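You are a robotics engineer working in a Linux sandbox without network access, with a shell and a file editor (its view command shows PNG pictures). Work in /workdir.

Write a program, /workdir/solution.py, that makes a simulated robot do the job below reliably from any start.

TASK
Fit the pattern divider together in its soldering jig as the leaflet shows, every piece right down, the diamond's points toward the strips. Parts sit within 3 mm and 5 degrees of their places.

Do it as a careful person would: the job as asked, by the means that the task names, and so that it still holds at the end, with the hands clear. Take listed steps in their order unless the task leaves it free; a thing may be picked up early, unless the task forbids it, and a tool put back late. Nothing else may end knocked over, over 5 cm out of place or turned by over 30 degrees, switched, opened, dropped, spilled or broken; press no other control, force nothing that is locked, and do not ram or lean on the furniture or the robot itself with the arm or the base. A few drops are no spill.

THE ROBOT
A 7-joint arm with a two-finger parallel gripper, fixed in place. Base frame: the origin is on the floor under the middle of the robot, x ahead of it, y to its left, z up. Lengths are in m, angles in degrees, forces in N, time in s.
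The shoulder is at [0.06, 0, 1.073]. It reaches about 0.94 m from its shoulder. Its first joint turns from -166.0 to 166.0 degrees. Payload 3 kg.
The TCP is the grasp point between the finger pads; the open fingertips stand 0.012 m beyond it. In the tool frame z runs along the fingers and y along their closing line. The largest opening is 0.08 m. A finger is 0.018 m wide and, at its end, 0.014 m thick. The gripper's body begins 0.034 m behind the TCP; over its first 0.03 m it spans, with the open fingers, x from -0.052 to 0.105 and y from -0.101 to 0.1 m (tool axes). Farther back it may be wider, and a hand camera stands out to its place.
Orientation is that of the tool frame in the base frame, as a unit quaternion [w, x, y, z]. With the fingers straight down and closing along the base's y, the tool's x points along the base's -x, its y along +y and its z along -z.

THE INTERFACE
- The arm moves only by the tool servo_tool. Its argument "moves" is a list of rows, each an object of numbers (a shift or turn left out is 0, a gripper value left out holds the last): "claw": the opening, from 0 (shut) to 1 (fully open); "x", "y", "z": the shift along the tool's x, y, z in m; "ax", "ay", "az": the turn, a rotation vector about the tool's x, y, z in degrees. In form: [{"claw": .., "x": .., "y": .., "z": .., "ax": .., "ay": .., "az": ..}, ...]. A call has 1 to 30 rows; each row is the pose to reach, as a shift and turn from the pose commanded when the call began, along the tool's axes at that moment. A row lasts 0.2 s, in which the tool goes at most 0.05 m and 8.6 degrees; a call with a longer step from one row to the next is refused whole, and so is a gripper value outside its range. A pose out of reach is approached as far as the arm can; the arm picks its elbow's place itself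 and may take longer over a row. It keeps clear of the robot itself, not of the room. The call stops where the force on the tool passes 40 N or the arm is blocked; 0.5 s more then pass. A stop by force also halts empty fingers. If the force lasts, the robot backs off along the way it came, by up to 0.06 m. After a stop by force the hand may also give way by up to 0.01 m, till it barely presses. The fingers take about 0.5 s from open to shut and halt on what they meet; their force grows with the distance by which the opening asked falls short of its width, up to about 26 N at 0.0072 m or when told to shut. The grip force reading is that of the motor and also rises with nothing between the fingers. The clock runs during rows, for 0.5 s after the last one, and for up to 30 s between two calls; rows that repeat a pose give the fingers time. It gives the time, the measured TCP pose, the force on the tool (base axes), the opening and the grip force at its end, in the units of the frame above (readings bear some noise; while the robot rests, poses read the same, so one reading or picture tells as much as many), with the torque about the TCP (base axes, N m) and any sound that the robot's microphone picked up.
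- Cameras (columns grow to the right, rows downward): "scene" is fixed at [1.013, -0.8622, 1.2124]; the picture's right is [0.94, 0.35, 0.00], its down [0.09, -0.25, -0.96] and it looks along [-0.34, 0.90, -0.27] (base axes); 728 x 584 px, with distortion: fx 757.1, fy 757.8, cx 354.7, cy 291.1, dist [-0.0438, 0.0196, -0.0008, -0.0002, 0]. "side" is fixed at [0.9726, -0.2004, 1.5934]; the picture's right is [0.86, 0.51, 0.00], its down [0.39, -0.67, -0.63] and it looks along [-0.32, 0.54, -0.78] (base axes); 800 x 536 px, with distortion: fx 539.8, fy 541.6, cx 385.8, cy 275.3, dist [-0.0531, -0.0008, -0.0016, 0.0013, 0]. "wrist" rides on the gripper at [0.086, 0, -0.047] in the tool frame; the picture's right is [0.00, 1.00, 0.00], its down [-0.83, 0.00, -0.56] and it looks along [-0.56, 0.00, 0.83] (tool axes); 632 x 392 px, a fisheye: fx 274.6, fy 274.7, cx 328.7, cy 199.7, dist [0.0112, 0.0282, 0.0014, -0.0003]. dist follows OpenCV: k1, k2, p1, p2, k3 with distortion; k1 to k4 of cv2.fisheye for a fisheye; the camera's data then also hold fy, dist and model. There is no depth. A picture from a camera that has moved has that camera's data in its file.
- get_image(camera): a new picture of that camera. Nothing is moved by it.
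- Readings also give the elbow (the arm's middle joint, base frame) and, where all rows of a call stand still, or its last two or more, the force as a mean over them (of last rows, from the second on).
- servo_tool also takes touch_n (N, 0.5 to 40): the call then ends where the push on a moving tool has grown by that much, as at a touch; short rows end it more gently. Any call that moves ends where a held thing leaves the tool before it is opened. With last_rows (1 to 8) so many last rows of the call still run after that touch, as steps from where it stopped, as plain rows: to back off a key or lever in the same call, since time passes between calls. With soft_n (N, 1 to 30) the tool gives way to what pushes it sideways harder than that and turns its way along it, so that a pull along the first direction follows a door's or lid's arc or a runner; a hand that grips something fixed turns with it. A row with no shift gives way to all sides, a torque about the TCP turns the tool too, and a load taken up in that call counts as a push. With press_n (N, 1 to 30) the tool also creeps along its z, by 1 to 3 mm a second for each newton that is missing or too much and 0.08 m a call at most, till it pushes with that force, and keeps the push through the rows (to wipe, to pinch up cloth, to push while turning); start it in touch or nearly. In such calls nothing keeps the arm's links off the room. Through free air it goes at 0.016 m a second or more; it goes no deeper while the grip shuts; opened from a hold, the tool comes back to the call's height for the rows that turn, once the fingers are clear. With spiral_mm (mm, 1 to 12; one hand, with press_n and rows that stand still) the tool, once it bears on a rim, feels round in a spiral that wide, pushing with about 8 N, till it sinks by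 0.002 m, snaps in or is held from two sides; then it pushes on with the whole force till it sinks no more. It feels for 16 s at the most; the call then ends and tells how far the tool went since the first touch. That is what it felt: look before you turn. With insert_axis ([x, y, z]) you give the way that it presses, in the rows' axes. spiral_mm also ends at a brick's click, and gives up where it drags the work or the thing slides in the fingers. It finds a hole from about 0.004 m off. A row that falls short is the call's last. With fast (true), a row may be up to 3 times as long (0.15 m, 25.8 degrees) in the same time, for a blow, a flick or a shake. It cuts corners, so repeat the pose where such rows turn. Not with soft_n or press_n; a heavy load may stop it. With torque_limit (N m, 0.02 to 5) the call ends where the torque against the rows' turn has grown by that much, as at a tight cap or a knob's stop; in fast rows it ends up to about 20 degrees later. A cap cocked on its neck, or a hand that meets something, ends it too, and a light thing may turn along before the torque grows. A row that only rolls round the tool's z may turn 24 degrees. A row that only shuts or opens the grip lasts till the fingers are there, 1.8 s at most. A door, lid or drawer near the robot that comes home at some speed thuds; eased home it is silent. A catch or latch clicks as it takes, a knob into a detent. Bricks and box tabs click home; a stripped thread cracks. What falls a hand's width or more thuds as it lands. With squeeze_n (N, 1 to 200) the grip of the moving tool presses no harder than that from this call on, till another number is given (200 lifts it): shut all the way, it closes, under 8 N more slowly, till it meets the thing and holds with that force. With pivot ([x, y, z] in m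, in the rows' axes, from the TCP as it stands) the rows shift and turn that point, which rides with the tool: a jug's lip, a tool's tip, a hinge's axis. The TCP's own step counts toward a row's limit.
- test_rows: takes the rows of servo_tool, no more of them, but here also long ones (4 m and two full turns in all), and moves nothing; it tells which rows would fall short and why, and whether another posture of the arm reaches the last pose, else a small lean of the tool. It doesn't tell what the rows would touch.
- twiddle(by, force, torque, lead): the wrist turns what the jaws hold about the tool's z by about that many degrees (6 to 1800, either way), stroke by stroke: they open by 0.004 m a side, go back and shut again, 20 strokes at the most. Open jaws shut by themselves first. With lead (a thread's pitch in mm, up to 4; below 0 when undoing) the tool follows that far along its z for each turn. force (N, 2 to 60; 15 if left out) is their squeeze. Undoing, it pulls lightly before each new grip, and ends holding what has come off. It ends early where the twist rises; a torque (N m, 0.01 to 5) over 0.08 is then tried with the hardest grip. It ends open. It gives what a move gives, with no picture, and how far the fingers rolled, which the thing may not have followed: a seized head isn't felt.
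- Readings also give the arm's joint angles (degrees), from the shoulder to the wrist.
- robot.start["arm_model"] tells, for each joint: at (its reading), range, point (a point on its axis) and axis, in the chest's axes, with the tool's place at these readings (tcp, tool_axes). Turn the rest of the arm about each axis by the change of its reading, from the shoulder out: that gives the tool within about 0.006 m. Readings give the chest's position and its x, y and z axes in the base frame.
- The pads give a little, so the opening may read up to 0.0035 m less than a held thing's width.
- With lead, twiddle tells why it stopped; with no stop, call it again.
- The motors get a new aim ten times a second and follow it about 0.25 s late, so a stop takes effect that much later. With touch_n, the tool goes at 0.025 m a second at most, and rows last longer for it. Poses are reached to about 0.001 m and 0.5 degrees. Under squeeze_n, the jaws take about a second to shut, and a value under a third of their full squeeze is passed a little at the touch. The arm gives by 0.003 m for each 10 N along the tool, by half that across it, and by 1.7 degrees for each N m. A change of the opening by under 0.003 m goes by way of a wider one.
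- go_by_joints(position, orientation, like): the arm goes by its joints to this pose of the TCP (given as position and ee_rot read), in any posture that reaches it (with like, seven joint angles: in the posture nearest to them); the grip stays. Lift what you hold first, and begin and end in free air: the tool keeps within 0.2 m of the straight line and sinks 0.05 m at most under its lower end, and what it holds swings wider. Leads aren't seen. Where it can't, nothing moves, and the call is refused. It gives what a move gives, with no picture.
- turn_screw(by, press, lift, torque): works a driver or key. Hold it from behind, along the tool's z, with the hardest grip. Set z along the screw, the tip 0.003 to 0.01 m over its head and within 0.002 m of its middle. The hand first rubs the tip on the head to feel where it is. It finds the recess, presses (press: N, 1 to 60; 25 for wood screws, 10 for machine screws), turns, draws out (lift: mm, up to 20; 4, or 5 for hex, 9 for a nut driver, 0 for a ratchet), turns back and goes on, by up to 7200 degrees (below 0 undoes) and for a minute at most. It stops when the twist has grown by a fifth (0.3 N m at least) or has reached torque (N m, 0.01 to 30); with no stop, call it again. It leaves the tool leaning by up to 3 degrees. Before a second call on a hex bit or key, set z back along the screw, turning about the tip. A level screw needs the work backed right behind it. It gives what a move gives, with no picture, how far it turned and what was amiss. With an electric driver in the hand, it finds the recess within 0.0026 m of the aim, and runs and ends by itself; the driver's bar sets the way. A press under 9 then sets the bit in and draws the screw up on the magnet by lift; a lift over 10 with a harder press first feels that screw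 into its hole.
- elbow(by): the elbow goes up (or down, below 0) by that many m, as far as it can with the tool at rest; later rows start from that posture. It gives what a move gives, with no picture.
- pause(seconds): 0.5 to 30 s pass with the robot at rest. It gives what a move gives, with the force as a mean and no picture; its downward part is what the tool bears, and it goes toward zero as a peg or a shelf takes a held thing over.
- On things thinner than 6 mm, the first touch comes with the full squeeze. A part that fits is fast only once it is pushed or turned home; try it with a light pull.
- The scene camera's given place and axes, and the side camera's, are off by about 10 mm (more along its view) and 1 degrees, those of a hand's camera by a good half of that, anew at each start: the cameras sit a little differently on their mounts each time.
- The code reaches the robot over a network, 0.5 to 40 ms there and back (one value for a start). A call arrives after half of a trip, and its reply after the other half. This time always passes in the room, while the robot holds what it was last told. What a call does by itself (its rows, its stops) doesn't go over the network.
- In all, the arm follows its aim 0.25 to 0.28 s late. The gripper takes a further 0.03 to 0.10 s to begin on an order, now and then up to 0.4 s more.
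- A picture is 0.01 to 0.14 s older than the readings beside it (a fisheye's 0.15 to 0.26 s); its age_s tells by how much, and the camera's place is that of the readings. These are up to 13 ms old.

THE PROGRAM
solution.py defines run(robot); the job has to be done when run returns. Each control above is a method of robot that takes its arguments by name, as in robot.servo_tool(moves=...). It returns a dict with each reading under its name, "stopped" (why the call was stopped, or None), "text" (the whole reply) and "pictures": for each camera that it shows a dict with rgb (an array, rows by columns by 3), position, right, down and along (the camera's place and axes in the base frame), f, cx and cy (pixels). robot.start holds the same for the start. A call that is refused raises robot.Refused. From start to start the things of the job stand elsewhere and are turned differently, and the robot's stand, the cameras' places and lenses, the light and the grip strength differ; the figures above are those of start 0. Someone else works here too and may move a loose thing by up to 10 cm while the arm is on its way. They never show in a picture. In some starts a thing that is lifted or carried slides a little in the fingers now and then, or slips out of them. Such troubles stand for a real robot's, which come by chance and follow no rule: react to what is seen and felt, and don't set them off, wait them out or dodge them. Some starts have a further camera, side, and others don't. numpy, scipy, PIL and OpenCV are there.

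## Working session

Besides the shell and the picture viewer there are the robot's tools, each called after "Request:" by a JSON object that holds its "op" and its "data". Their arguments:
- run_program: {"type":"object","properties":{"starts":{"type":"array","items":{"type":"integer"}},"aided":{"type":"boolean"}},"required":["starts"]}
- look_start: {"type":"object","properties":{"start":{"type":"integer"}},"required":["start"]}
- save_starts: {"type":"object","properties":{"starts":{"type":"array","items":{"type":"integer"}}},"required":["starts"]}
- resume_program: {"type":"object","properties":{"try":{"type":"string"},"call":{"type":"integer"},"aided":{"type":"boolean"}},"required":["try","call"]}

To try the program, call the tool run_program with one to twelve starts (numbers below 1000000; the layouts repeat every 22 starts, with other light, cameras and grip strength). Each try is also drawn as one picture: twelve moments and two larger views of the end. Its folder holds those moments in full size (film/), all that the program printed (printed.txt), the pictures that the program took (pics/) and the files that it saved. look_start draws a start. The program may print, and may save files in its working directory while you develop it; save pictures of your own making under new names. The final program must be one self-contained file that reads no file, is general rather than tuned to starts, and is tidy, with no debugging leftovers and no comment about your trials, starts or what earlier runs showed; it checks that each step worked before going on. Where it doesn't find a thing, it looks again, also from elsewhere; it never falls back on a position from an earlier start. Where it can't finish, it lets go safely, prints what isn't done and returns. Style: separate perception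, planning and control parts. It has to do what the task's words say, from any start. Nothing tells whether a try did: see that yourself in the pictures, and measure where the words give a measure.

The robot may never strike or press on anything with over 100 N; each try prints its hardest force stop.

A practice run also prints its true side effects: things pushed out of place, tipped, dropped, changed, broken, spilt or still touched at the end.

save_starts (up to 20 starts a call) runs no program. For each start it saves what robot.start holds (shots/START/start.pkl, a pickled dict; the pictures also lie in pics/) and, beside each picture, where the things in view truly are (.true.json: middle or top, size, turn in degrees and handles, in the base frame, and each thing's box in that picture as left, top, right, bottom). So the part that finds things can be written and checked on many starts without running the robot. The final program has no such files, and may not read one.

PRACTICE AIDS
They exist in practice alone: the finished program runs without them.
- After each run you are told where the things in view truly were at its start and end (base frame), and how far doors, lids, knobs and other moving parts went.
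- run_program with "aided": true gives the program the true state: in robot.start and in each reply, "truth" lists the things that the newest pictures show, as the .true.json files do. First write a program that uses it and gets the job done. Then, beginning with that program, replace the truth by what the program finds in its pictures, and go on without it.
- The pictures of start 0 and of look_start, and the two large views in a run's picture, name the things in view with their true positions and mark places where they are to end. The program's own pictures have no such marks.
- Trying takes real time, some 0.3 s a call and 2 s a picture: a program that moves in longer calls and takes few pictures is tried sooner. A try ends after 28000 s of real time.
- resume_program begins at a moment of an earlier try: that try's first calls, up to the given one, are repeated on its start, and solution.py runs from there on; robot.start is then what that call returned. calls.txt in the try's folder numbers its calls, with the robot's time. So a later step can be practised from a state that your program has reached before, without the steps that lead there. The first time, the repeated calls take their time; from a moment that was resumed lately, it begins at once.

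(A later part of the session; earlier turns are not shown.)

View /workdir/v/a.png

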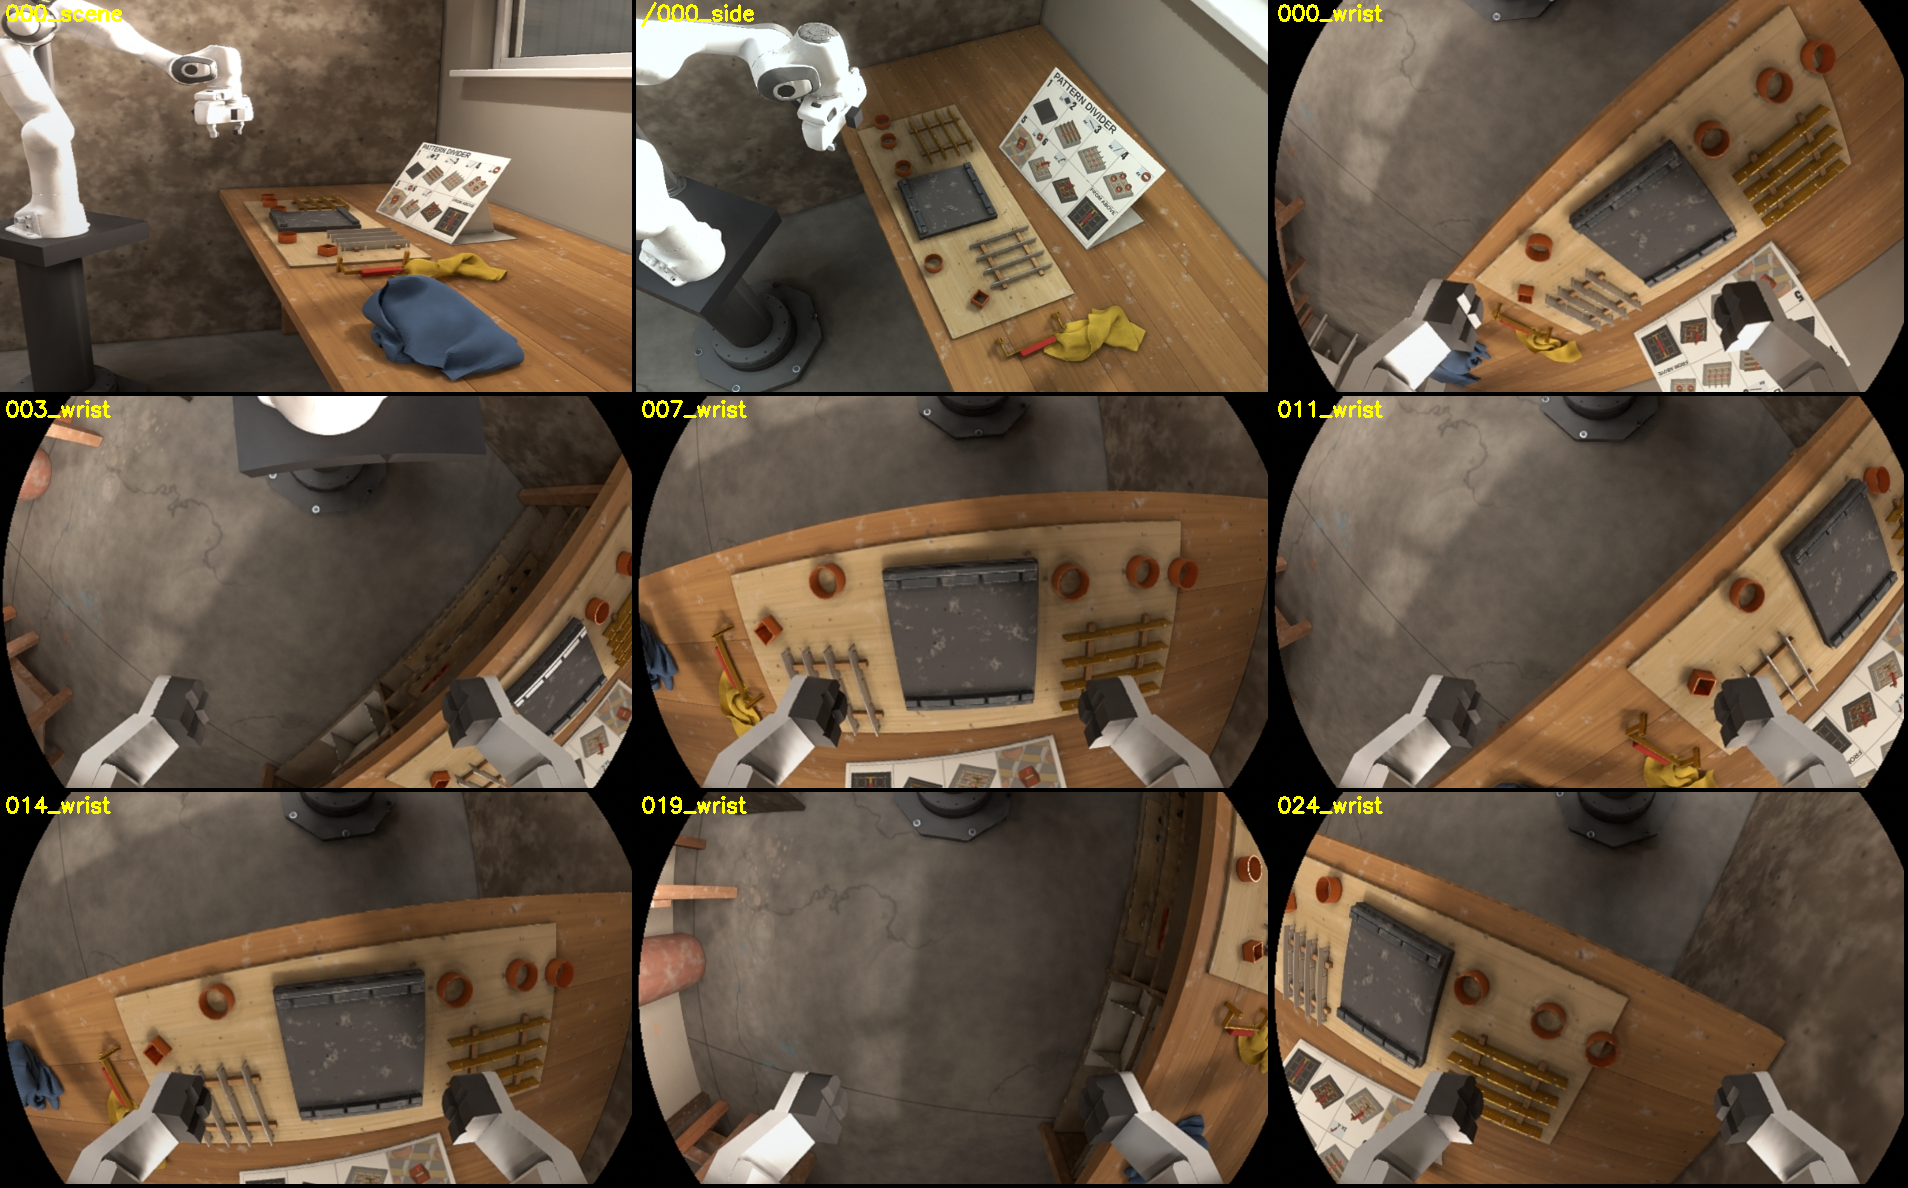

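Request:
{"op": "save_starts", "data": {"starts": [108]}}

```text
shots/108: start.pkl, pics/000_scene.true.json, pics/000_wrist.true.json, pics/000_side.true.json
```

```bash
cd /workdir && cat src/d2_find.py
```

```text
def ring_kernel(inner, outer, cell, sector=None):
    """Averaging weights over a ring, or over one sixth of it."""
    y, x = np.mgrid[-1:1:complex(2 * int(outer / cell) + 1), -1:1:complex(2 * int(outer / cell) + 1)] * outer
    kernel = (np.hypot(x, y) >= inner) & (np.hypot(x, y) <= outer)
    if sector is not None:
        kernel &= np.abs(wrap(np.degrees(np.arctan2(y, x)) - 60 * sector)) <= 30
    return kernel.astype(np.float32) / kernel.sum()


def dark_squares(views, grid):
    """Points of a level grid, the likeliest first, where a dark jig may lie on lighter ground."""
    cell = grid[0, 1, 0] - grid[0, 0, 0]
    votes = np.zeros(grid.shape[:2])
    for view in views:
        tones, seen = view.read(view.tone(), grid)
        light, seen = tones[..., 0], seen.astype(np.float32)

        def mean(values, kernel):
            share = cv2.filter2D(seen, -1, kernel, borderType=cv2.BORDER_CONSTANT)
            total = cv2.filter2D(values * seen, -1, kernel, borderType=cv2.BORDER_CONSTANT)
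            return np.where(share > 0.3, total / np.maximum(share, 0.3), np.nan)

        disc = ring_kernel(0, 0.08, cell)
        inner = mean(light, disc)
        spread = np.sqrt(np.maximum(mean(light ** 2, disc) - inner ** 2, 0))
        around = np.min([mean(light, ring_kernel(0.135, 0.17, cell, k)) for k in range(6)], axis=0)
        votes += np.fmax(around - inner - spread, 0)
    peaks = (votes == ndimage.maximum_filter(votes, int(0.2 / cell))) & (votes > 0.05)
    return grid[peaks][np.argsort(-votes[peaks])]


def floor_level(marks, place):
    """The place at the height of the marks around it, if there are enough of them."""
    heights = marks[np.linalg.norm((marks - place)[:, :2], axis=1) < 0.08, 2]
    return np.r_[place[:2], np.median(heights) if len(heights) > 5 else place[2]]


def find_jig(views, floor, others=None, slack=LEVEL):
    """Fit the jig to the darkest square outline near a point of its floor."""
    cell = 4 * MM
    grid = plan_grid(floor, 0.28, cell, floor[2])
    tones, seen = map(np.array, zip(*[view.read(view.tone(), grid) for view in views]))
    light = np.ma.median(np.ma.array(tones[..., 0], mask=~seen), axis=0)
    light = np.ma.filled(light - np.ma.median(light), 0).astype(np.float32)
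    angles, contrasts = range(0, 90, 4), []
    for angle in angles:
        extent = np.abs(apply(turn("z", -angle), plan_grid((0, 0), 0.18, cell, 0))).max(-1)
        inner, outer = (extent > 0.08) & (extent < 0.102), (extent > 0.106) & (extent < 0.122)
        contrasts.append(cv2.filter2D(light, -1, outer / outer.sum() - inner / inner.sum()))
    contrasts = np.where(np.linalg.norm(grid - floor, axis=2) < 0.14, contrasts, -np.inf)
    best, row, column = np.unravel_index(contrasts.argmax(), contrasts.shape)
    pose = shift(*grid[row, column] - JIG_FLOOR * UP) @ turn("z", angles[best])
    fits = [fit_edges(JIG, raised(pose, rise * MM) @ turn("z", quarter), views, others, slack, (12, 6, 3), thin=2)
            for quarter in (0, 90) for rise in ((0, -12, 12) if slack is LEVEL else (0,))]
    pose = max(fits, key=lambda fit: fit.score).pose
    fits += [fit_edges(JIG, pose @ shift(x * MM), views, others, slack, (6, 3), thin=2) for x in (-9, -4, 4, 9)]
    return max(fits, key=lambda fit: fit.score)


def balance_colours(views, jig):
    """Take the empty jig's floor as grey."""
    floor = apply(jig, plan_grid((0, 0), 0.07, 5 * MM, JIG_FLOOR))
    hues = np.concatenate([values[seen] for values, seen in (v.read(v.hues(), floor) for v in views)])
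    views[0].mount.grey = views[0].mount.grey + np.median(hues, axis=0)


def nearest_views(views, point, count=4):
    """The views that show a point from nearest by."""
    showing = [view for view in views if view.read(view.usable(), point[None])[1][0]]
    return sorted(showing, key=lambda view: np.linalg.norm(view.eye - point))[:count]


def colour_votes(views, colour, points):
    """How well the views agree that the points have a colour."""
    values, seen = map(np.array, zip(*[view.read_colour(colour, points) for view in views]))
    return np.sum(values * seen, axis=0) / np.maximum(seen.sum(0), min(2, len(views)))


def colour_match(shape, pose, views, others):
    """How much of a shape's visible surface shows its colours."""
    shares = []
    for colour, points in shape.patches.items():
        points, values = apply(pose, points), [0.0]
        for view in views:
            found, seen = view.read_colour(colour, points)
            values.extend(found[seen & ~others.hide(points, view.eye)])
        shares.append(np.mean(values))
    return np.mean(shares)


def colour_spots(views, colour, ground, half_size):
    """Where lumps of a colour lie on or just above the ground, the plainest first."""
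    grids = np.array([plan_grid(ground, half_size, 4 * MM, ground[2] + z * MM) for z in range(2, 96, 8)])
    mass = ndimage.gaussian_filter(np.maximum(colour_votes(views, colour, grids) - 0.3, 0) ** 2, (1, 4, 4))
    peaks = (mass == ndimage.maximum_filter(mass, (25, 9, 9))) & (mass > 0.008)
    return grids[peaks][np.argsort(-mass[peaks])][:14]


def attitudes(shape):
    """Orientations near one of which a tube or the handle stands or lies."""
    if shape is HANDLE:
        return [turn("z", yaw) @ turn("y", pitch) @ turn("x", roll) for yaw in range(0, 180, 10)
                for pitch in (0, -12, 12) for roll in (0, -25, 25, -60, 60, -HANDLE_REST, HANDLE_REST)]
    leans = [(0, 0)] + [(way, 28) for way in range(0, 360, 60)] + [(way, 60) for way in range(0, 360, 45)]
    leans += [(way, 90) for way in range(0, 180, 30)]
    spins = (0,) if shape is RING else (0, 30, 60)
    return [turn("z", way) @ turn("y", lean) @ turn("z", spin) for way, lean in leans for spin in spins]


def colour_guesses(shape, spot, views):
    """Poses around a spot in which the shape covers its colours in the pictures, the best first."""
    cell, steps = (4 * MM, 7) if shape is HANDLE else (2.5 * MM, 6)
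    anchor = shape.patches[shape.colour].mean(0)
    half = int(np.linalg.norm(shape.skin - anchor, axis=1).max() / cell) + steps + 1
    size = 2 * half + 1
    volume = spot + (np.moveaxis(np.indices((size,) * 3), 0, -1) - half) * cell
    votes = {colour: colour_votes(views, colour, volume).ravel() for colour in shape.patches}
    moves = np.array(list(itertools.product(range(-steps, steps + 1), repeat=3)))
    strides, guesses = np.array([size * size, size, 1]), []
    for attitude in attitudes(shape):
        pose = attitude @ shift(*-anchor)
        cells = {colour: np.round(apply(pose, points) / cell + half).astype(int) @ strides
                 for colour, points in shape.patches.items()}
        match = np.mean([votes[c][cells[c][:, None] + moves @ strides].mean(0) for c in cells], axis=0)
        guesses.append((match.max(), shift(*(spot + moves[match.argmax()] * cell)) @ pose))
    guesses.sort(key=lambda guess: -guess[0])
    return [pose for match, pose in guesses if match > max(0.3, 0.7 * guesses[0][0])]


def coloured_parts(shapes, views, ground, half_size, others):
    """Fits of the shapes to the lumps of their colour."""
    found = []
    for spot in colour_spots(views, shapes[0].colour, ground, half_size):
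        near, boxes = nearest_views(views, spot), others.near(spot[None], 0.15)
        for shape in shapes:
            rough = [fit_edges(shape, pose, near[:3], boxes, reaches=(12, 7, 4), thin=3)
                     for pose in colour_guesses(shape, spot, near)[:12 if shape is HANDLE else None]]
            for fit in sorted(rough, key=lambda fit: -fit.score)[:3]:
                found.append(fit_edges(shape, fit.pose, near, boxes, reaches=(7, 4, 3)))
    return found


def without_edges(view, things):
    """A copy of the view that ignores the edges of known things, given as (shape, pose)."""
    other = copy.copy(view)
    other.blind = np.zeros(view.rgb.shape[:2], np.uint8)
    for shape, pose in things:
        pixels, normals = visible_edges(shape.edges, pose, view, Boxes())[1:3]
        dashes = pixels[:, None] + np.array([[-2.5], [2.5]]) * normals[:, None, ::-1] * (1, -1)
        cv2.polylines(other.blind, np.round(dashes).astype(np.int32), False, 1, 2)
    return other


def edge_support(views, points, tangents):
    """How well the views show edges through the points and along the tangents, from 0 to 1."""
    total, count = 0.0, 0
    for view in views:
        slopes, seen = view.read(view.slopes(), points)
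        x, y = np.moveaxis(unit(view.project(points + tangents * MM)[0] - view.project(points)[0]), -1, 0)
        along = np.maximum(slopes[..., 0] * x * x + 2 * slopes[..., 1] * x * y + slopes[..., 2] * y * y, 0)
        across = np.maximum(slopes[..., 0] + slopes[..., 2] - 5 * along, 0)
        total, count = total + seen * across / (across + 0.05 ** 2), count + seen
    return total / np.maximum(count, 2)


def straight_edges(view, grid):
    """The straight edges that a view shows on a level grid, as the sight lines of their ends."""
    tones, seen = view.read(view.tone(), grid)
    detector, ends = cv2.createLineSegmentDetector(quant=1.5), [np.zeros((0, 2, 2))]
    for picture in (70 * (tones[..., 0] - 2.5), 200 * (tones[..., 0] - tones[..., 2]) + 30):
        lines = detector.detect(np.clip(picture, 0, 255).astype(np.uint8))[0]
        ends += [] if lines is None else [lines.reshape(-1, 2, 2)]
    ends = np.concatenate(ends)
    ends = ends[sample(seen.astype(np.float32), np.linspace(ends[:, 0], ends[:, 1], 9)).mean(0) > 0.45]
    points = sample(grid.astype(np.float32), ends)
    return unit(points[np.linalg.norm(points[:, 0] - points[:, 1], axis=1) > 22 * MM] - view.eye)


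def long_lines(views, ground, half_size, count=80):
    """Long straight edges in space, not far above the ground: (middle, direction) of each."""
    grid = plan_grid(ground, half_size, 0.9 * MM, ground[2] + 0.015)
    edges, middles, ways = [(view.eye, straight_edges(view, grid)) for view in views], [], []
    for (eye, rays), (other_eye, other_rays) in itertools.combinations(edges, 2):
        planes, other_planes = (unit(np.cross(r[:, 0], r[:, 1])) for r in (rays, other_rays))
        crossing = np.cross(planes[:, None], other_planes)
        i, j = np.nonzero((np.linalg.norm(crossing, axis=2) > 0.2) & (np.abs(unit(crossing)[..., 2]) < 0.35))
        way, spans = unit(crossing[i, j]), []
        for start, sights, through, plane in ((eye, rays[i], other_eye, other_planes[j]),
                                              (other_eye, other_rays[j], eye, planes[i])):
            depths = (plane @ (through - start))[:, None] / np.einsum("nki,ni->nk", sights, plane)
            spans.append(start + sights * depths[..., None])
        places = np.sort(np.einsum("snki,ni->snk", np.array(spans), way), axis=2)
        heights = spans[0][..., 2] - ground[2]
        good = (places[..., 1].min(0) - places[..., 0].max(0) > 0.015) & np.all(np.abs(heights - 0.03) < 0.045, 1)
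        middles.extend(spans[0][good].mean(1))
        ways.extend(way[good])
    if not middles:
        return []
    middles, ways = np.array(middles), np.array(ways)
    steps = np.arange(-30, 31) * 5 * MM
    support = edge_support(views, middles[:, None] + steps[:, None] * ways[:, None], ways[:, None])
    means = ndimage.uniform_filter1d(support, 33, axis=1)[:, 16:-16]
    middles, lines = middles + ways * steps[16 + means.argmax(1), None], []
    for k in np.argsort(-means.max(1)):
        ends = middles[k] + np.outer((-0.07, 0.07), ways[k])
        if len(lines) == count or means[k].max() < 0.3:
            break
        if all(np.linalg.norm(np.cross(ends - middle, way), axis=1).max() > 3.5 * MM for middle, way in lines):
            lines.append((middles[k], ways[k]))
    return lines


def strip_guesses(shape, line, views):
    """Poses of a strip with one long edge on a line, as (support of its other edges, pose), the best first."""
    (middle, way), half = line, shape.skin[:, 0].max()
    level = frame(np.c_[way, unit(np.cross(UP, way)), unit(np.cross(way, np.cross(UP, way)))], middle)
    poses = np.array([level @ turn("x", roll) @ shift(z=PART_HEIGHT / 2) for roll in range(0, 360, 6)])
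    far_edge = np.c_[np.linspace(-0.07, 0.07, 15), np.zeros(15), np.full(15, PART_HEIGHT / 2)]
    widthways = edge_support(views, np.array([apply(pose, far_edge) for pose in poses]), way).mean(1)
    slides = np.arange(-30, 31, 1.5) * MM
    ends = np.array([(side * half, 0, z * MM) for side in (-1, 1) for z in (-8, -3, 3, 8)])
    guesses = []
    for k in signal.argrelmax(widthways, order=3, mode="wrap")[0]:
        points = apply(poses[k], ends) + slides[:, None, None] * way
        lengthways = edge_support(views, points, poses[k][:3, 2]).mean(1)
        guesses.append((widthways[k] * lengthways.max(), poses[k] @ shift(slides[lengthways.argmax()])))
    return sorted(guesses, key=lambda guess: -guess[0])


def strip_parts(shape, views, ground, half_size, things, earlier=()):
    """Fits of a strip to those long edges that belong to no known thing and that earlier views lack."""
    views, earlier = nearest_views(views, ground, 5), nearest_views(earlier, ground, 5)
    fresh = [without_edges(view, things) for view in views]
    others = Boxes.union(other.boxes.placed(pose) for other, pose in things)
    guesses = []
    for middle, way in long_lines(fresh, ground, half_size):
        points = middle + np.outer(np.linspace(-0.07, 0.07, 29), way)
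        if earlier and edge_support(earlier, points, way).mean() > 0.8 * edge_support(views, points, way).mean():
            continue
        for support, pose in strip_guesses(shape, (middle, way), views)[:2]:
            colour = colour_votes(views, shape.colour, apply(pose, shape.patches[shape.colour])).mean()
            skin = apply(pose, shape.skin)
            free = others.distance(skin, 0.01) > -4 * MM and skin[:, 2].min() > ground[2] - 0.016
            if free and (earlier or abs(pose[2, 2]) > 0.93):
                guesses.append((support * colour, pose))
    return [fit_edges(shape, pose @ turn("x", flip), fresh, others, reaches=(5, 3))
            for _, pose in sorted(guesses, key=lambda guess: -guess[0])[:16] for flip in (0, 180)]


def find_rack(strip, views, ground, others):
    """The rack in which a fitted strip stands with its three fellows, and their mean merit."""
    shape, found = strip.shape, []
    foot = shift(*strip.pose[:2, 3], ground[2]) @ turn("z", heading(strip.pose[:3, 0]))
    views = nearest_views(views, foot[:3, 3], 6)
    for slot in RACK_SLOTS:
        rack = foot @ shift(y=-slot * MM)
        standing = [shape.boxes.placed(pose) for pose in rack_slots(rack)]
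        rails = fit_edges(RACK, rack, views, Boxes.union([others, *standing]), FLAT, (5, 3))
        fits = [fit_edges(shape, pose, views, Boxes.union([others, RACK.boxes.placed(rails.pose),
                                                           *standing[:k], *standing[k + 1:]]), SLOTTED, (5, 3))
                for k, pose in enumerate(rack_slots(rails.pose))]
        found.append((np.mean([fit.merit for fit in fits]), rails.pose))
    return max(found, key=lambda pair: pair[0])
```

```bash
cd /workdir && cat src/g_job.py
```

```text
# =============================================================================================
# The job
# =============================================================================================

BENCH_HEIGHT = 0.75         # a usual one, only for the first look
MAX_STEPS, MAX_MISHAPS, MAX_DEAD_ENDS = 110, 26, 4


class Stuck(Exception):
    """The job cannot go on."""


class Job:
    def __init__(self, robot):
        self.robot, self.arm, self.world = robot, Arm(robot), World()
        self.planner = Planner(self.arm.reach, self.world)
        self.hands = Hands(self.arm, self.world, self.planner)
        self.dead_ends = 0      # how often in a row no next step was found

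    def likely_places(self):
        """Where the first pictures suggest the jig, then places all along the arm's front."""
        shoulder = self.arm.reach.shoulder
        views = [View(picture, tool=self.arm.pose if name == "wrist" else None, opening=self.arm.opening)
                 for name, picture in self.robot.start["pictures"].items()]
        places = dark_squares(views, plan_grid(shoulder, 1.05, 8 * MM, BENCH_HEIGHT + JIG_FLOOR))
        places = [place for place in places if 0.3 < np.linalg.norm((place - shoulder)[:2]) < 0.9][:2]
        ahead = np.array([0.6, 0, BENCH_HEIGHT + JIG_FLOOR - shoulder[2]])
        return places + [shoulder + turn("z", bearing)[:3, :3] @ ahead for bearing in (0, 35, -35, 70, -70)]

    def locate_jig(self):
        """Look from high up until the jig is found. Returns those views and the marks in them."""
        planner = self.planner
        for place in self.likely_places():
            views = self.hands.look_from([planner.outlook(planner.beside(place, 0, -0.04), 0.36, 0, 18)])
            for square in dark_squares(views, plan_grid(place, 0.45, 8 * MM, place[2]))[:1]:
                views += self.hands.look_from(
                    planner.outlook(planner.beside(square, side * 0.22, -0.08), 0.32, side * 20, 20)
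                    for side in (1, -1))
                marks = calibrate_mount(views, square)
                middle = floor_level(marks, square)
                middle = next(iter(dark_squares(views, plan_grid(middle, 0.3, 6 * MM, middle[2]))), middle)
                fit = find_jig(views, middle)
                if fit.score > 0.4:
                    self.world.jig = fit.pose
                    return views, marks
        raise Stuck("the jig was not found")

    def survey(self):
        """Find the jig, calibrate the hand camera on it, and find the parts on both sides of it."""
        world, planner, hands = self.world, self.planner, self.hands
        views, marks = self.locate_jig()
        world.note_clutter(marks)
        middle = apply(world.jig, JIG_FLOOR * UP)
        sides = [planner.beside(middle, side * 0.27, -0.03) for side in (-1, 1)]
        views += hands.look_from(planner.outlook(sides[0], 0.24, swing) for swing in (-65, 55))
        views += hands.look_from(planner.outlook(middle, 0.2, *attitude) for attitude in (
            (170, -5, 0), (90, 0, -25), (0, -12, 0), (0, 38, 0), (-80, 0, 25)))
        views += hands.look_from(planner.outlook(sides[1], 0.24, swing) for swing in (-55, 65))
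        marks = calibrate_mount(views, middle)
        self.arm.bias = reading_bias(views)
        for view in views:
            view.tool = shift(*-self.arm.bias) @ view.tool
        middle = floor_level(marks, middle)
        fit = find_jig(nearest_views(views, middle, 7), middle)
        world.jig, world.quality, world.first_views = fit.pose, fit.score, views
        balance_colours(views, world.jig)
        for place in sides:
            world.update(views, place, 0.22)
        self.search()
        world.note_clutter(marks)

    def review(self, place):
        """Look at a place from several sides, and bring what is known of it up to date."""
        world = self.world
        views = self.hands.look_from(self.planner.circuit(np.r_[place[:2], world.ground + 0.015]))
        if np.linalg.norm((place - world.jig[:3, 3])[:2]) < 0.13:
            world.follow_jig(views)
        world.follow_racks(views)
        world.update(views, place)

    def search(self, *places):
        """Look for missing parts: at the given places first, then all over the bench within reach."""
        middle = self.world.jig[:3, 3]
        around = [self.planner.beside(middle, left, out)
                  for out in (0, -0.16) for left in (0, -0.25, 0.25, -0.42, 0.42)]
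        for place in [*places, *around]:
            if self.world.missing():
                self.review(place)
        self.world.vain_searches = self.world.vain_searches + 1 if self.world.missing() else 0

    def adjust(self, part, seat):
        """Bring a part that is in its seat right down, or else turn it as it should be."""
        askew = part.shape is DIAMOND and misfit(DIAMOND, part.pose, seat)[1] < 2 * MM
        stroke = askew and self.planner.steering(part, seat)
        if stroke:
            self.hands.drag(stroke)
            self.search(seat[:3, 3])
        else:
            self.hands.press_home(part, seat)

    def advance(self, shape):
        """One step toward having all parts of a shape in their seats."""
        world, hands = self.world, self.hands
        for part in world.parts:
            seat = world.seat_under(part)
            if part.shape is shape and seat is not None and not world.is_home(part):
                return self.adjust(part, seat)
        for _ in range(3):
            plan = self.planner.next_plan(shape)
            self.dead_ends = 0 if plan else self.dead_ends + 1
            if self.dead_ends > MAX_DEAD_ENDS:
                raise Stuck(f"there is no way to take a {shape.name} to its seat")
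            if plan is None:
                places = [part.place for part in world.loose() if part.shape is shape]
                raise Mishap(f"no {shape.name} was found that the hand can take", [*places, world.jig[:3, 3]][0])
            if isinstance(plan, Stroke):
                hands.drag(plan)
                return self.search(plan.goal[:3, 3])
            if hands.approach(plan):
                break
        hands.take(plan)
        if plan.purpose == "park":
            hands.park(plan.goal)
            return self.search(plan.goal[:3, 3])
        if plan.purpose == "erect":
            hands.erect(plan)
            plan = self.planner.onward(hands.load.shape, hands.load.held, self.arm.place)
            if plan is None:
                raise Mishap(f"the {shape.name} cannot reach a seat as it is held", self.arm.place)
        return hands.seat(plan)

    def free_hand(self):
        """Put down what the fingers still hold, a pinched strip in a rack's slot. Returns where."""
        hands, load = self.hands, self.hands.load
        pinched = load.shape in STRIPS and self.arm.opening < 5 * MM
        goal = self.planner.free_slot(load.shape, load.held, hands.origin) if pinched else None
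        if goal is None or not hands.insert(goal, RAIL_HEIGHT, 0.0, hands.hover(goal, RAIL_HEIGHT)):
            goal = self.planner.refuge(load.shape, load.held, self.arm.pose, self.arm.opening + 0.014, hands.origin)
            hands.park(goal)
        return goal[:3, 3]

    def recover(self, mishap):
        places = [self.free_hand()] if self.hands.load else []
        self.review(mishap.place)
        self.search(*places, *[] if self.hands.origin is None else [self.hands.origin])

    def assemble(self):
        """Work through the leaflet's steps, and look over the jig after each."""
        world, mishaps, mishap, stage = self.world, 0, None, LONG_STRIP
        for _ in range(MAX_STEPS):
            try:
                if mishap:
                    self.recover(mishap)
                    mishap = None
                shape = next((shape for shape in SEATS if world.open_seats(shape)), None)
                if shape is not stage:
                    self.review(world.jig[:3, 3])
                    self.search()
                    stage = next((shape for shape in SEATS if world.open_seats(shape)), None)
                elif shape is None:
                    return
                else:
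                    self.advance(shape)
            except Mishap as trouble:
                print(f"Mishap: {trouble}.")
                mishap, mishaps = trouble, mishaps + 1
                if mishaps > MAX_MISHAPS:
                    break
        raise Stuck("too many steps went wrong")

    def finish(self):
        """Leave with empty, open fingers well above the work."""
        try:
            if self.hands.load:
                self.free_hand()
        except Mishap:
            if self.hands.load:
                self.arm.feel(raised(self.arm.pose, -0.12), 3, stride=5 * MM)
                self.hands.let_go()
        if self.world.jig is not None:
            self.arm.move(raised(self.arm.pose, max(self.world.ground + 0.2 - self.arm.place[2], 0)))
            self.arm.grip(FULL_OPENING)


def run(robot):
    job = Job(robot)
    try:
        job.survey()
        job.assemble()
        print("The divider is fitted together.")
    except (Stuck, Mishap, robot.Refused) as reason:
        print(f"Stopped: {reason}.")
        for shape, seats in SEATS.items():
            count = len(seats if job.world.jig is None else job.world.open_seats(shape))
            if count:
                print(f"Not fitted: {count} of {len(seats)} {shape.name} pieces.")
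    finally:
        job.finish()
```

```bash
cd /workdir && cat t53.py; echo ------; cat t47.py; echo ------; cat dev.py; cat runs/034_start108/printed.txt; cat runs/034_start108/calls.txt
```

```text
from dev import *
import json,glob
def pic(f):
    j=json.load(open(f[:-4]+'.json')); j['rgb']=cv2.imread(f)[...,::-1].copy(); return j
if __name__=='__main__':
    ims=[]
    for f in sorted(glob.glob('runs/034_start108/pics/*.png')):
        p=pic(f); print(f[-14:],np.array(p['position']),np.array(p['along']))
        im=cv2.resize(p['rgb'][...,::-1],(632,392)); cv2.putText(im,f[-13:-4],(5,20),0,.7,(0,255,255),2); ims.append(im)
    sheet(ims,W=1920)
------
# offline survey regression on logged runs: parts found by the two survey updates, against the logged world
from dev import *
import sys,glob
from multiprocessing import Pool
def work(name):
    R=Run(name); U=[n for n in R.snaps if n['what']=='update' and len(n['views'])>5]
    if len(U)<2: return
    w=R.world(U[0]); t=time.process_time()
    for n in U[:2]: w.update([R.V[i] for i in n['views']],n['middle'],n['half'])
    w2=R.world(next(n for n in R.snaps if n['what']=='plan'))
    e=[min([np.linalg.norm(p.place-q.place)*1000 for q in w2.parts if q.shape is p.shape]) for p in w.parts]
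    print(name,len(w.parts),[s.name for s in w.missing()],'max diff %.1f'%max(e),'%.0fs'%(time.process_time()-t),flush=True)
if __name__=='__main__':
    names=[d[5:] for pat in sys.argv[1:] for d in sorted(glob.glob(f'runs/{pat}_*')) if os.path.exists(d+'/log.pkl') or os.path.exists(d+'/log.stream')]
    with Pool(2,maxtasksperchild=1) as P: P.map(work,names,1)
------
from core import *
import pickle,time
np.set_printoptions(suppress=True,linewidth=170,precision=3)
def rd(s):
    q=s['ee_rot']; return frame(Rotation.from_quat([*q[1:],q[0]]).as_matrix(),s['position'])
def survey(i):
    S=pickle.load(open(f'runs/007_start{i}/survey.pkl','rb')); m=Mount()
    V=[View(v['pic'],m,rd(v['state']),v['state']['grip_width']) for v in S['views']]
    return V,S['truth0']
SH={'soldering jig':JIG,'long brass strip':LONG_STRIP,'tinned cross strip':CROSS_STRIP,'copper ring':RING,'copper diamond':DIAMOND,'bridge handle':HANDLE}
def tpose(t,board=None):
    sh=SH[t['name']]; P=shift(*t['centre'])@turn('z',t['yaw']+(90 if sh is HANDLE else 0))
    if sh is JIG: P=P@shift(z=-0.016)
    if board is None: return P
    B=shift(*board['centre'])@turn('z',board['yaw'])
    if sh is HANDLE and 1<t['tilt']<6:
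        e=[np.abs(apply(invert(B)@P,(s*.075,0,0))[:2])-(.37,.16) for s in(1,-1)]
        P=P@turn('y',t['tilt']*(1 if e[0].max()>e[1].max() else -1))
    if 45>t['tilt']>5 and sh in(RING,DIAMOND):
        l=apply(invert(B),P[:3,3])
        out=B[:3,0]*np.sign(l[0]) if abs(l[0])-.37>abs(l[1])-.16 else B[:3,1]*np.sign(l[1])
        P=nudge(P,np.r_[0,0,0,np.cross(UP,out)*np.radians(t['tilt'])])
    return P
def boardof(T):
    b=np.mean([t['centre'] for t in T if 'brass' in t['name']],0); return dict(centre=[b[0]+.1325,b[1]-.2205,.75],yaw=-45)
CAM=frame(np.array([[0,-.8264,-.5631],[1,0,0],[0,-.5631,.8264]]),(.0858,0,-.0474))
def load(path):
    L=pickle.load(open(path+'/log.pkl','rb')); m=Mount(); V=[]
    for i,(lab,n,k,o) in enumerate(L):
        if n=='get_image' and 'wrist' in o['pictures']:
            v=View(o['pictures']['wrist'],m,None,L[i-1][3]['grip_width']); v.tool=v.reported@invert(CAM); v.label=lab; v.i=i+1; v.truth=o.get('truth'); V.append(v)
    return V
def draw(view,items,scale=3,others=None,crop=True,gamma=.8):
    im=cv2.resize((255*(view.rgb[...,::-1]/255.)**gamma).astype('u1'),None,fx=scale,fy=scale,interpolation=cv2.INTER_CUBIC); A=[]
    for sh,P in items:
        bl=Boxes.union([sh.boxes.placed(P),view.hand(),others or Boxes()])
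        _,px,nr,_,w=visible_edges(sh.edges,P,view,bl); A.append(px)
        for p in px: cv2.circle(im,tuple(np.round(((p+.5)*scale-.5)*8).astype(int).tolist()),6,(0,255,0),-1,cv2.LINE_AA,3)
    A=np.concatenate(A) if A else []
    if crop and len(A):
        a=np.maximum(A.min(0)-12,0).astype(int)*scale; b=(A.max(0)+12).astype(int)*scale; im=im[a[1]:b[1],a[0]:b[0]]
    return im
def sheet(ims,path='v/a.png',W=1900):
    rows=[[]]
    for i in ims:
        if sum(j.shape[1]+4 for j in rows[-1])+i.shape[1]>W and rows[-1]: rows.append([])
        rows[-1].append(i[:,:W])
    out=[]
    for r in rows:
        h=max(i.shape[0] for i in r); x=np.hstack([np.pad(i,((0,h+4-i.shape[0]),(0,4),(0,0))) for i in r]); out.append(x)
    w=max(o.shape[1] for o in out); cv2.imwrite(path,np.vstack([np.pad(o,((0,0),(0,w-o.shape[1]),(0,0))) for o in out]))
def dd(A,B):
    d=difference(np.eye(4),invert(A)@B); return np.r_[d[:3]*1000,np.degrees(d[3:])]
def ortho(view,P,ur,vr,s=8,gamma=.8):
    u,v=np.meshgrid(np.arange(ur[0],ur[1],1/s),np.arange(vr[0],vr[1],1/s))
    px,ins=view.project(apply(P,np.stack([u,v,0*u],-1)*MM))
    im=cv2.remap(view.rgb,px.astype('f4'),None,cv2.INTER_CUBIC)*ins[...,None]
    im=np.ascontiguousarray((255*(im[...,::-1]/255.)**gamma).astype('u1'))
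    for k in range(-400,400):
        if s<4 and k%10: continue
        x=int((k-ur[0])*s); cv2.line(im,(x,0),(x,10 if k%5==0 else 4),(0,255,0),1)
        if k%(10 if s>=4 else 50)==0: cv2.putText(im,str(k),(x-10,24),0,0.4,(0,255,255),1)
        y=int((k-vr[0])*s); cv2.line(im,(0,y),(10 if k%5==0 else 4,y),(0,255,0),1)
        if k%(10 if s>=4 else 50)==0: cv2.putText(im,str(k),(12,y+4),0,0.4,(0,255,255),1)
    return im
def surveyed(i):
    C=pickle.load(open('cal007.pkl','rb')); V,T=survey(i); B=boardof(T); V[0].mount.error=C[i][0]; J=C[i][1]
    b=np.mean([difference(v.reported@invert(CAM),v.tool) for v in V],0)[:3]*(1,1,0)
    items=[(SH[t['name']],shift(*-b)@tpose(t,B)) for t in T if t['name'] in SH]
    balance_colours(V,J)
    return V,J,items
def match(sh,P,items):
    s,Q=min(items,key=lambda it:np.linalg.norm(it[1][:3,3]-P[:3,3]))
    ax=2 if s in(RING,DIAMOND) else 0
    a=np.degrees(np.arccos(min(1,abs(P[:3,ax]@Q[:3,ax]))))
    r=np.degrees(np.arccos(min(1,max(abs(P[:3,0]@Q[:3,0]),abs(P[:3,0]@Q[:3,1]))))) if s is DIAMOND else 0 if s is RING else np.degrees(np.arccos(np.clip(P[:3,2]@Q[:3,2],-1,1)))
    return f'{"ok" if s is sh else s.name} d{np.linalg.norm(P[:3,3]-Q[:3,3])*1000:.1f} a{a:.0f} r{r:.0f}'
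def top(F,key,n=8):
    F=sorted(F,key=lambda f:-key(f)); G=[]
    for f in F:
        if all(np.linalg.norm(f.pose[:3,3]-g.pose[:3,3])>.018 for g in G): G.append(f)
    return G[:n]
def show(G,items): return ' | '.join(f'{f.shape.name[0]} {f.score:.2f} {f.detail:.2f} {f.colour:.2f} '+match(f.shape,f.pose,items) for f in G)
import os
def loadcal(path):
    V=load(path); f=path+'/cal.pkl'
    T=V[0].truth; J=tpose([t for t in T if 'jig' in t['name']][0])
    if not os.path.exists(f):
        st=path.split('start')[-1]; C=pickle.load(open('cal007.pkl','rb'))
        if int(st) in C: e=C[int(st)][0]
        else:
            calibrate_mount([v for v in V if v.label=='find'][:9]+V[:1],J[:3,3]+(0,0,.01)); e=V[0].mount.error
        pickle.dump(e,open(f,'wb'))
    V[0].mount.error=pickle.load(open(f,'rb'))
    L=pickle.load(open(path+'/log.pkl','rb'))
    b=np.median([difference(v.tool,rd(L[v.i-2][3]))[:3] for v in V],0)
    for v in V: v.tool=rd(L[v.i-2][3]); v.tool[:2,3]-=b[:2]; v.bias=b*(1,1,0)
    balance_colours(V[:1],J)
    return V,shift(*-V[0].bias)@J
NAMES={s.name:s for s in (JIG,RACK,*SEATS)}
def read_log(path):
    if os.path.exists(path+'/log.pkl'): return pickle.load(open(path+'/log.pkl','rb'))
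    f=open(path+'/log.stream','rb'); D=[[],[],[]]
    while True:
        try: t,x=pickle.load(f)
        except Exception: break
        D[t].append(x)
    o=dict(D[2]); return D[0],D[1],o.get('bias'),o['start']
class Run:
        import glob
        path=glob.glob('runs/'+path)[0]
        d=read_log(path); s.log,s.snaps,s.bias=d[:3]; s.start=d[3] if len(d)>3 else pickle.load(open('shots/0/start.pkl','rb')); s.mount=Mount(); s.V={}; s.path=path
        l=s.snaps[-1] if s.snaps else None
        if l is not None: s.mount.error,s.mount.grey=(l['error'],l['grey']) if isinstance(l,dict) else l[6:8]
        if s.bias is None: s.bias=np.zeros(3)
        for i,(lab,n,k,o) in enumerate(s.log):
            if n=='get_image':
                r=s.log[i-1][3]; v=View(o['pictures']['wrist'],s.mount,shift(*-s.bias)@rd(r),r['grip_width']); v.i=i+1; v.label=lab; s.V[i+1]=v
        s.base=s
        if isinstance(l,dict) and l['first'] and l['first'][0]<0:
            for q in sorted(glob.glob('runs/*_'+path.split('_')[-1]))[::-1]:
                if q<path and os.path.exists(q+'/log.txt') and not open(q+'/log.txt').readline().startswith('3 survey'):
                    s.base=Run(q[5:]); s.V.update({-i:v for i,v in s.base.V.items()}); s.start=s.base.start; break
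    def snap(s,call,what=None):
        return [n for n in s.snaps if n['call']<=call and what in(None,n['what'])][-1]
    def world(s,n):
        w=World(); w.jig=n['jig']; w.racks={NAMES[k]:v for k,v in n['racks'].items()}; w.clutter=n['clutter']; w.quality=n['quality']; w.first_views=[s.V[i] for i in n['first']]
        w.parts=[Part(NAMES[a],b,[s.V[i] for i in c],d,e) for a,b,c,d,e in n['parts']]; return w
    def planner(s,w): return Planner(Reach(s.start),w)
    def pics(s,*ii,things=(),scale=1.5,path='v/a.png',crop=False):
        ims=[]
        for i in ii:
            im=draw(s.V[i],things,scale,crop=crop); cv2.putText(im,f'{i} {s.V[i].label}',(5,20),0,.7,(0,255,255),2); ims.append(im)
        sheet(ims,path)
mm=lambda p:np.round(np.asarray(p)*1000,1)
Stopped: the arm was stopped: stopped in row 14: the arm was blocked (hand on something outside); the commanded pose is now the measured one.
Not fitted: 4 of 4 long strip pieces.
Not fitted: 4 of 4 cross strip pieces.
Not fitted: 4 of 4 ring pieces.
Not fitted: 1 of 1 diamond pieces.
Not fitted: 1 of 1 handle pieces.
1 3.5 s servo_tool
2 4.6 s pause
3 4.6 s get_image
4 8.5 s servo_tool
5 9.6 s pause
6 9.6 s get_image
7 12.8 s servo_tool
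8 13.9 s pause
9 13.9 s get_image
10 16.9 s servo_tool
11 18.0 s pause
12 18.0 s get_image
13 22.6 s servo_tool
14 23.5 s servo_tool
15 24.6 s pause
16 24.6 s get_image
17 29.3 s servo_tool
18 31.6 s servo_tool
19 32.7 s pause
20 32.7 s get_image
21 36.9 s servo_tool
```

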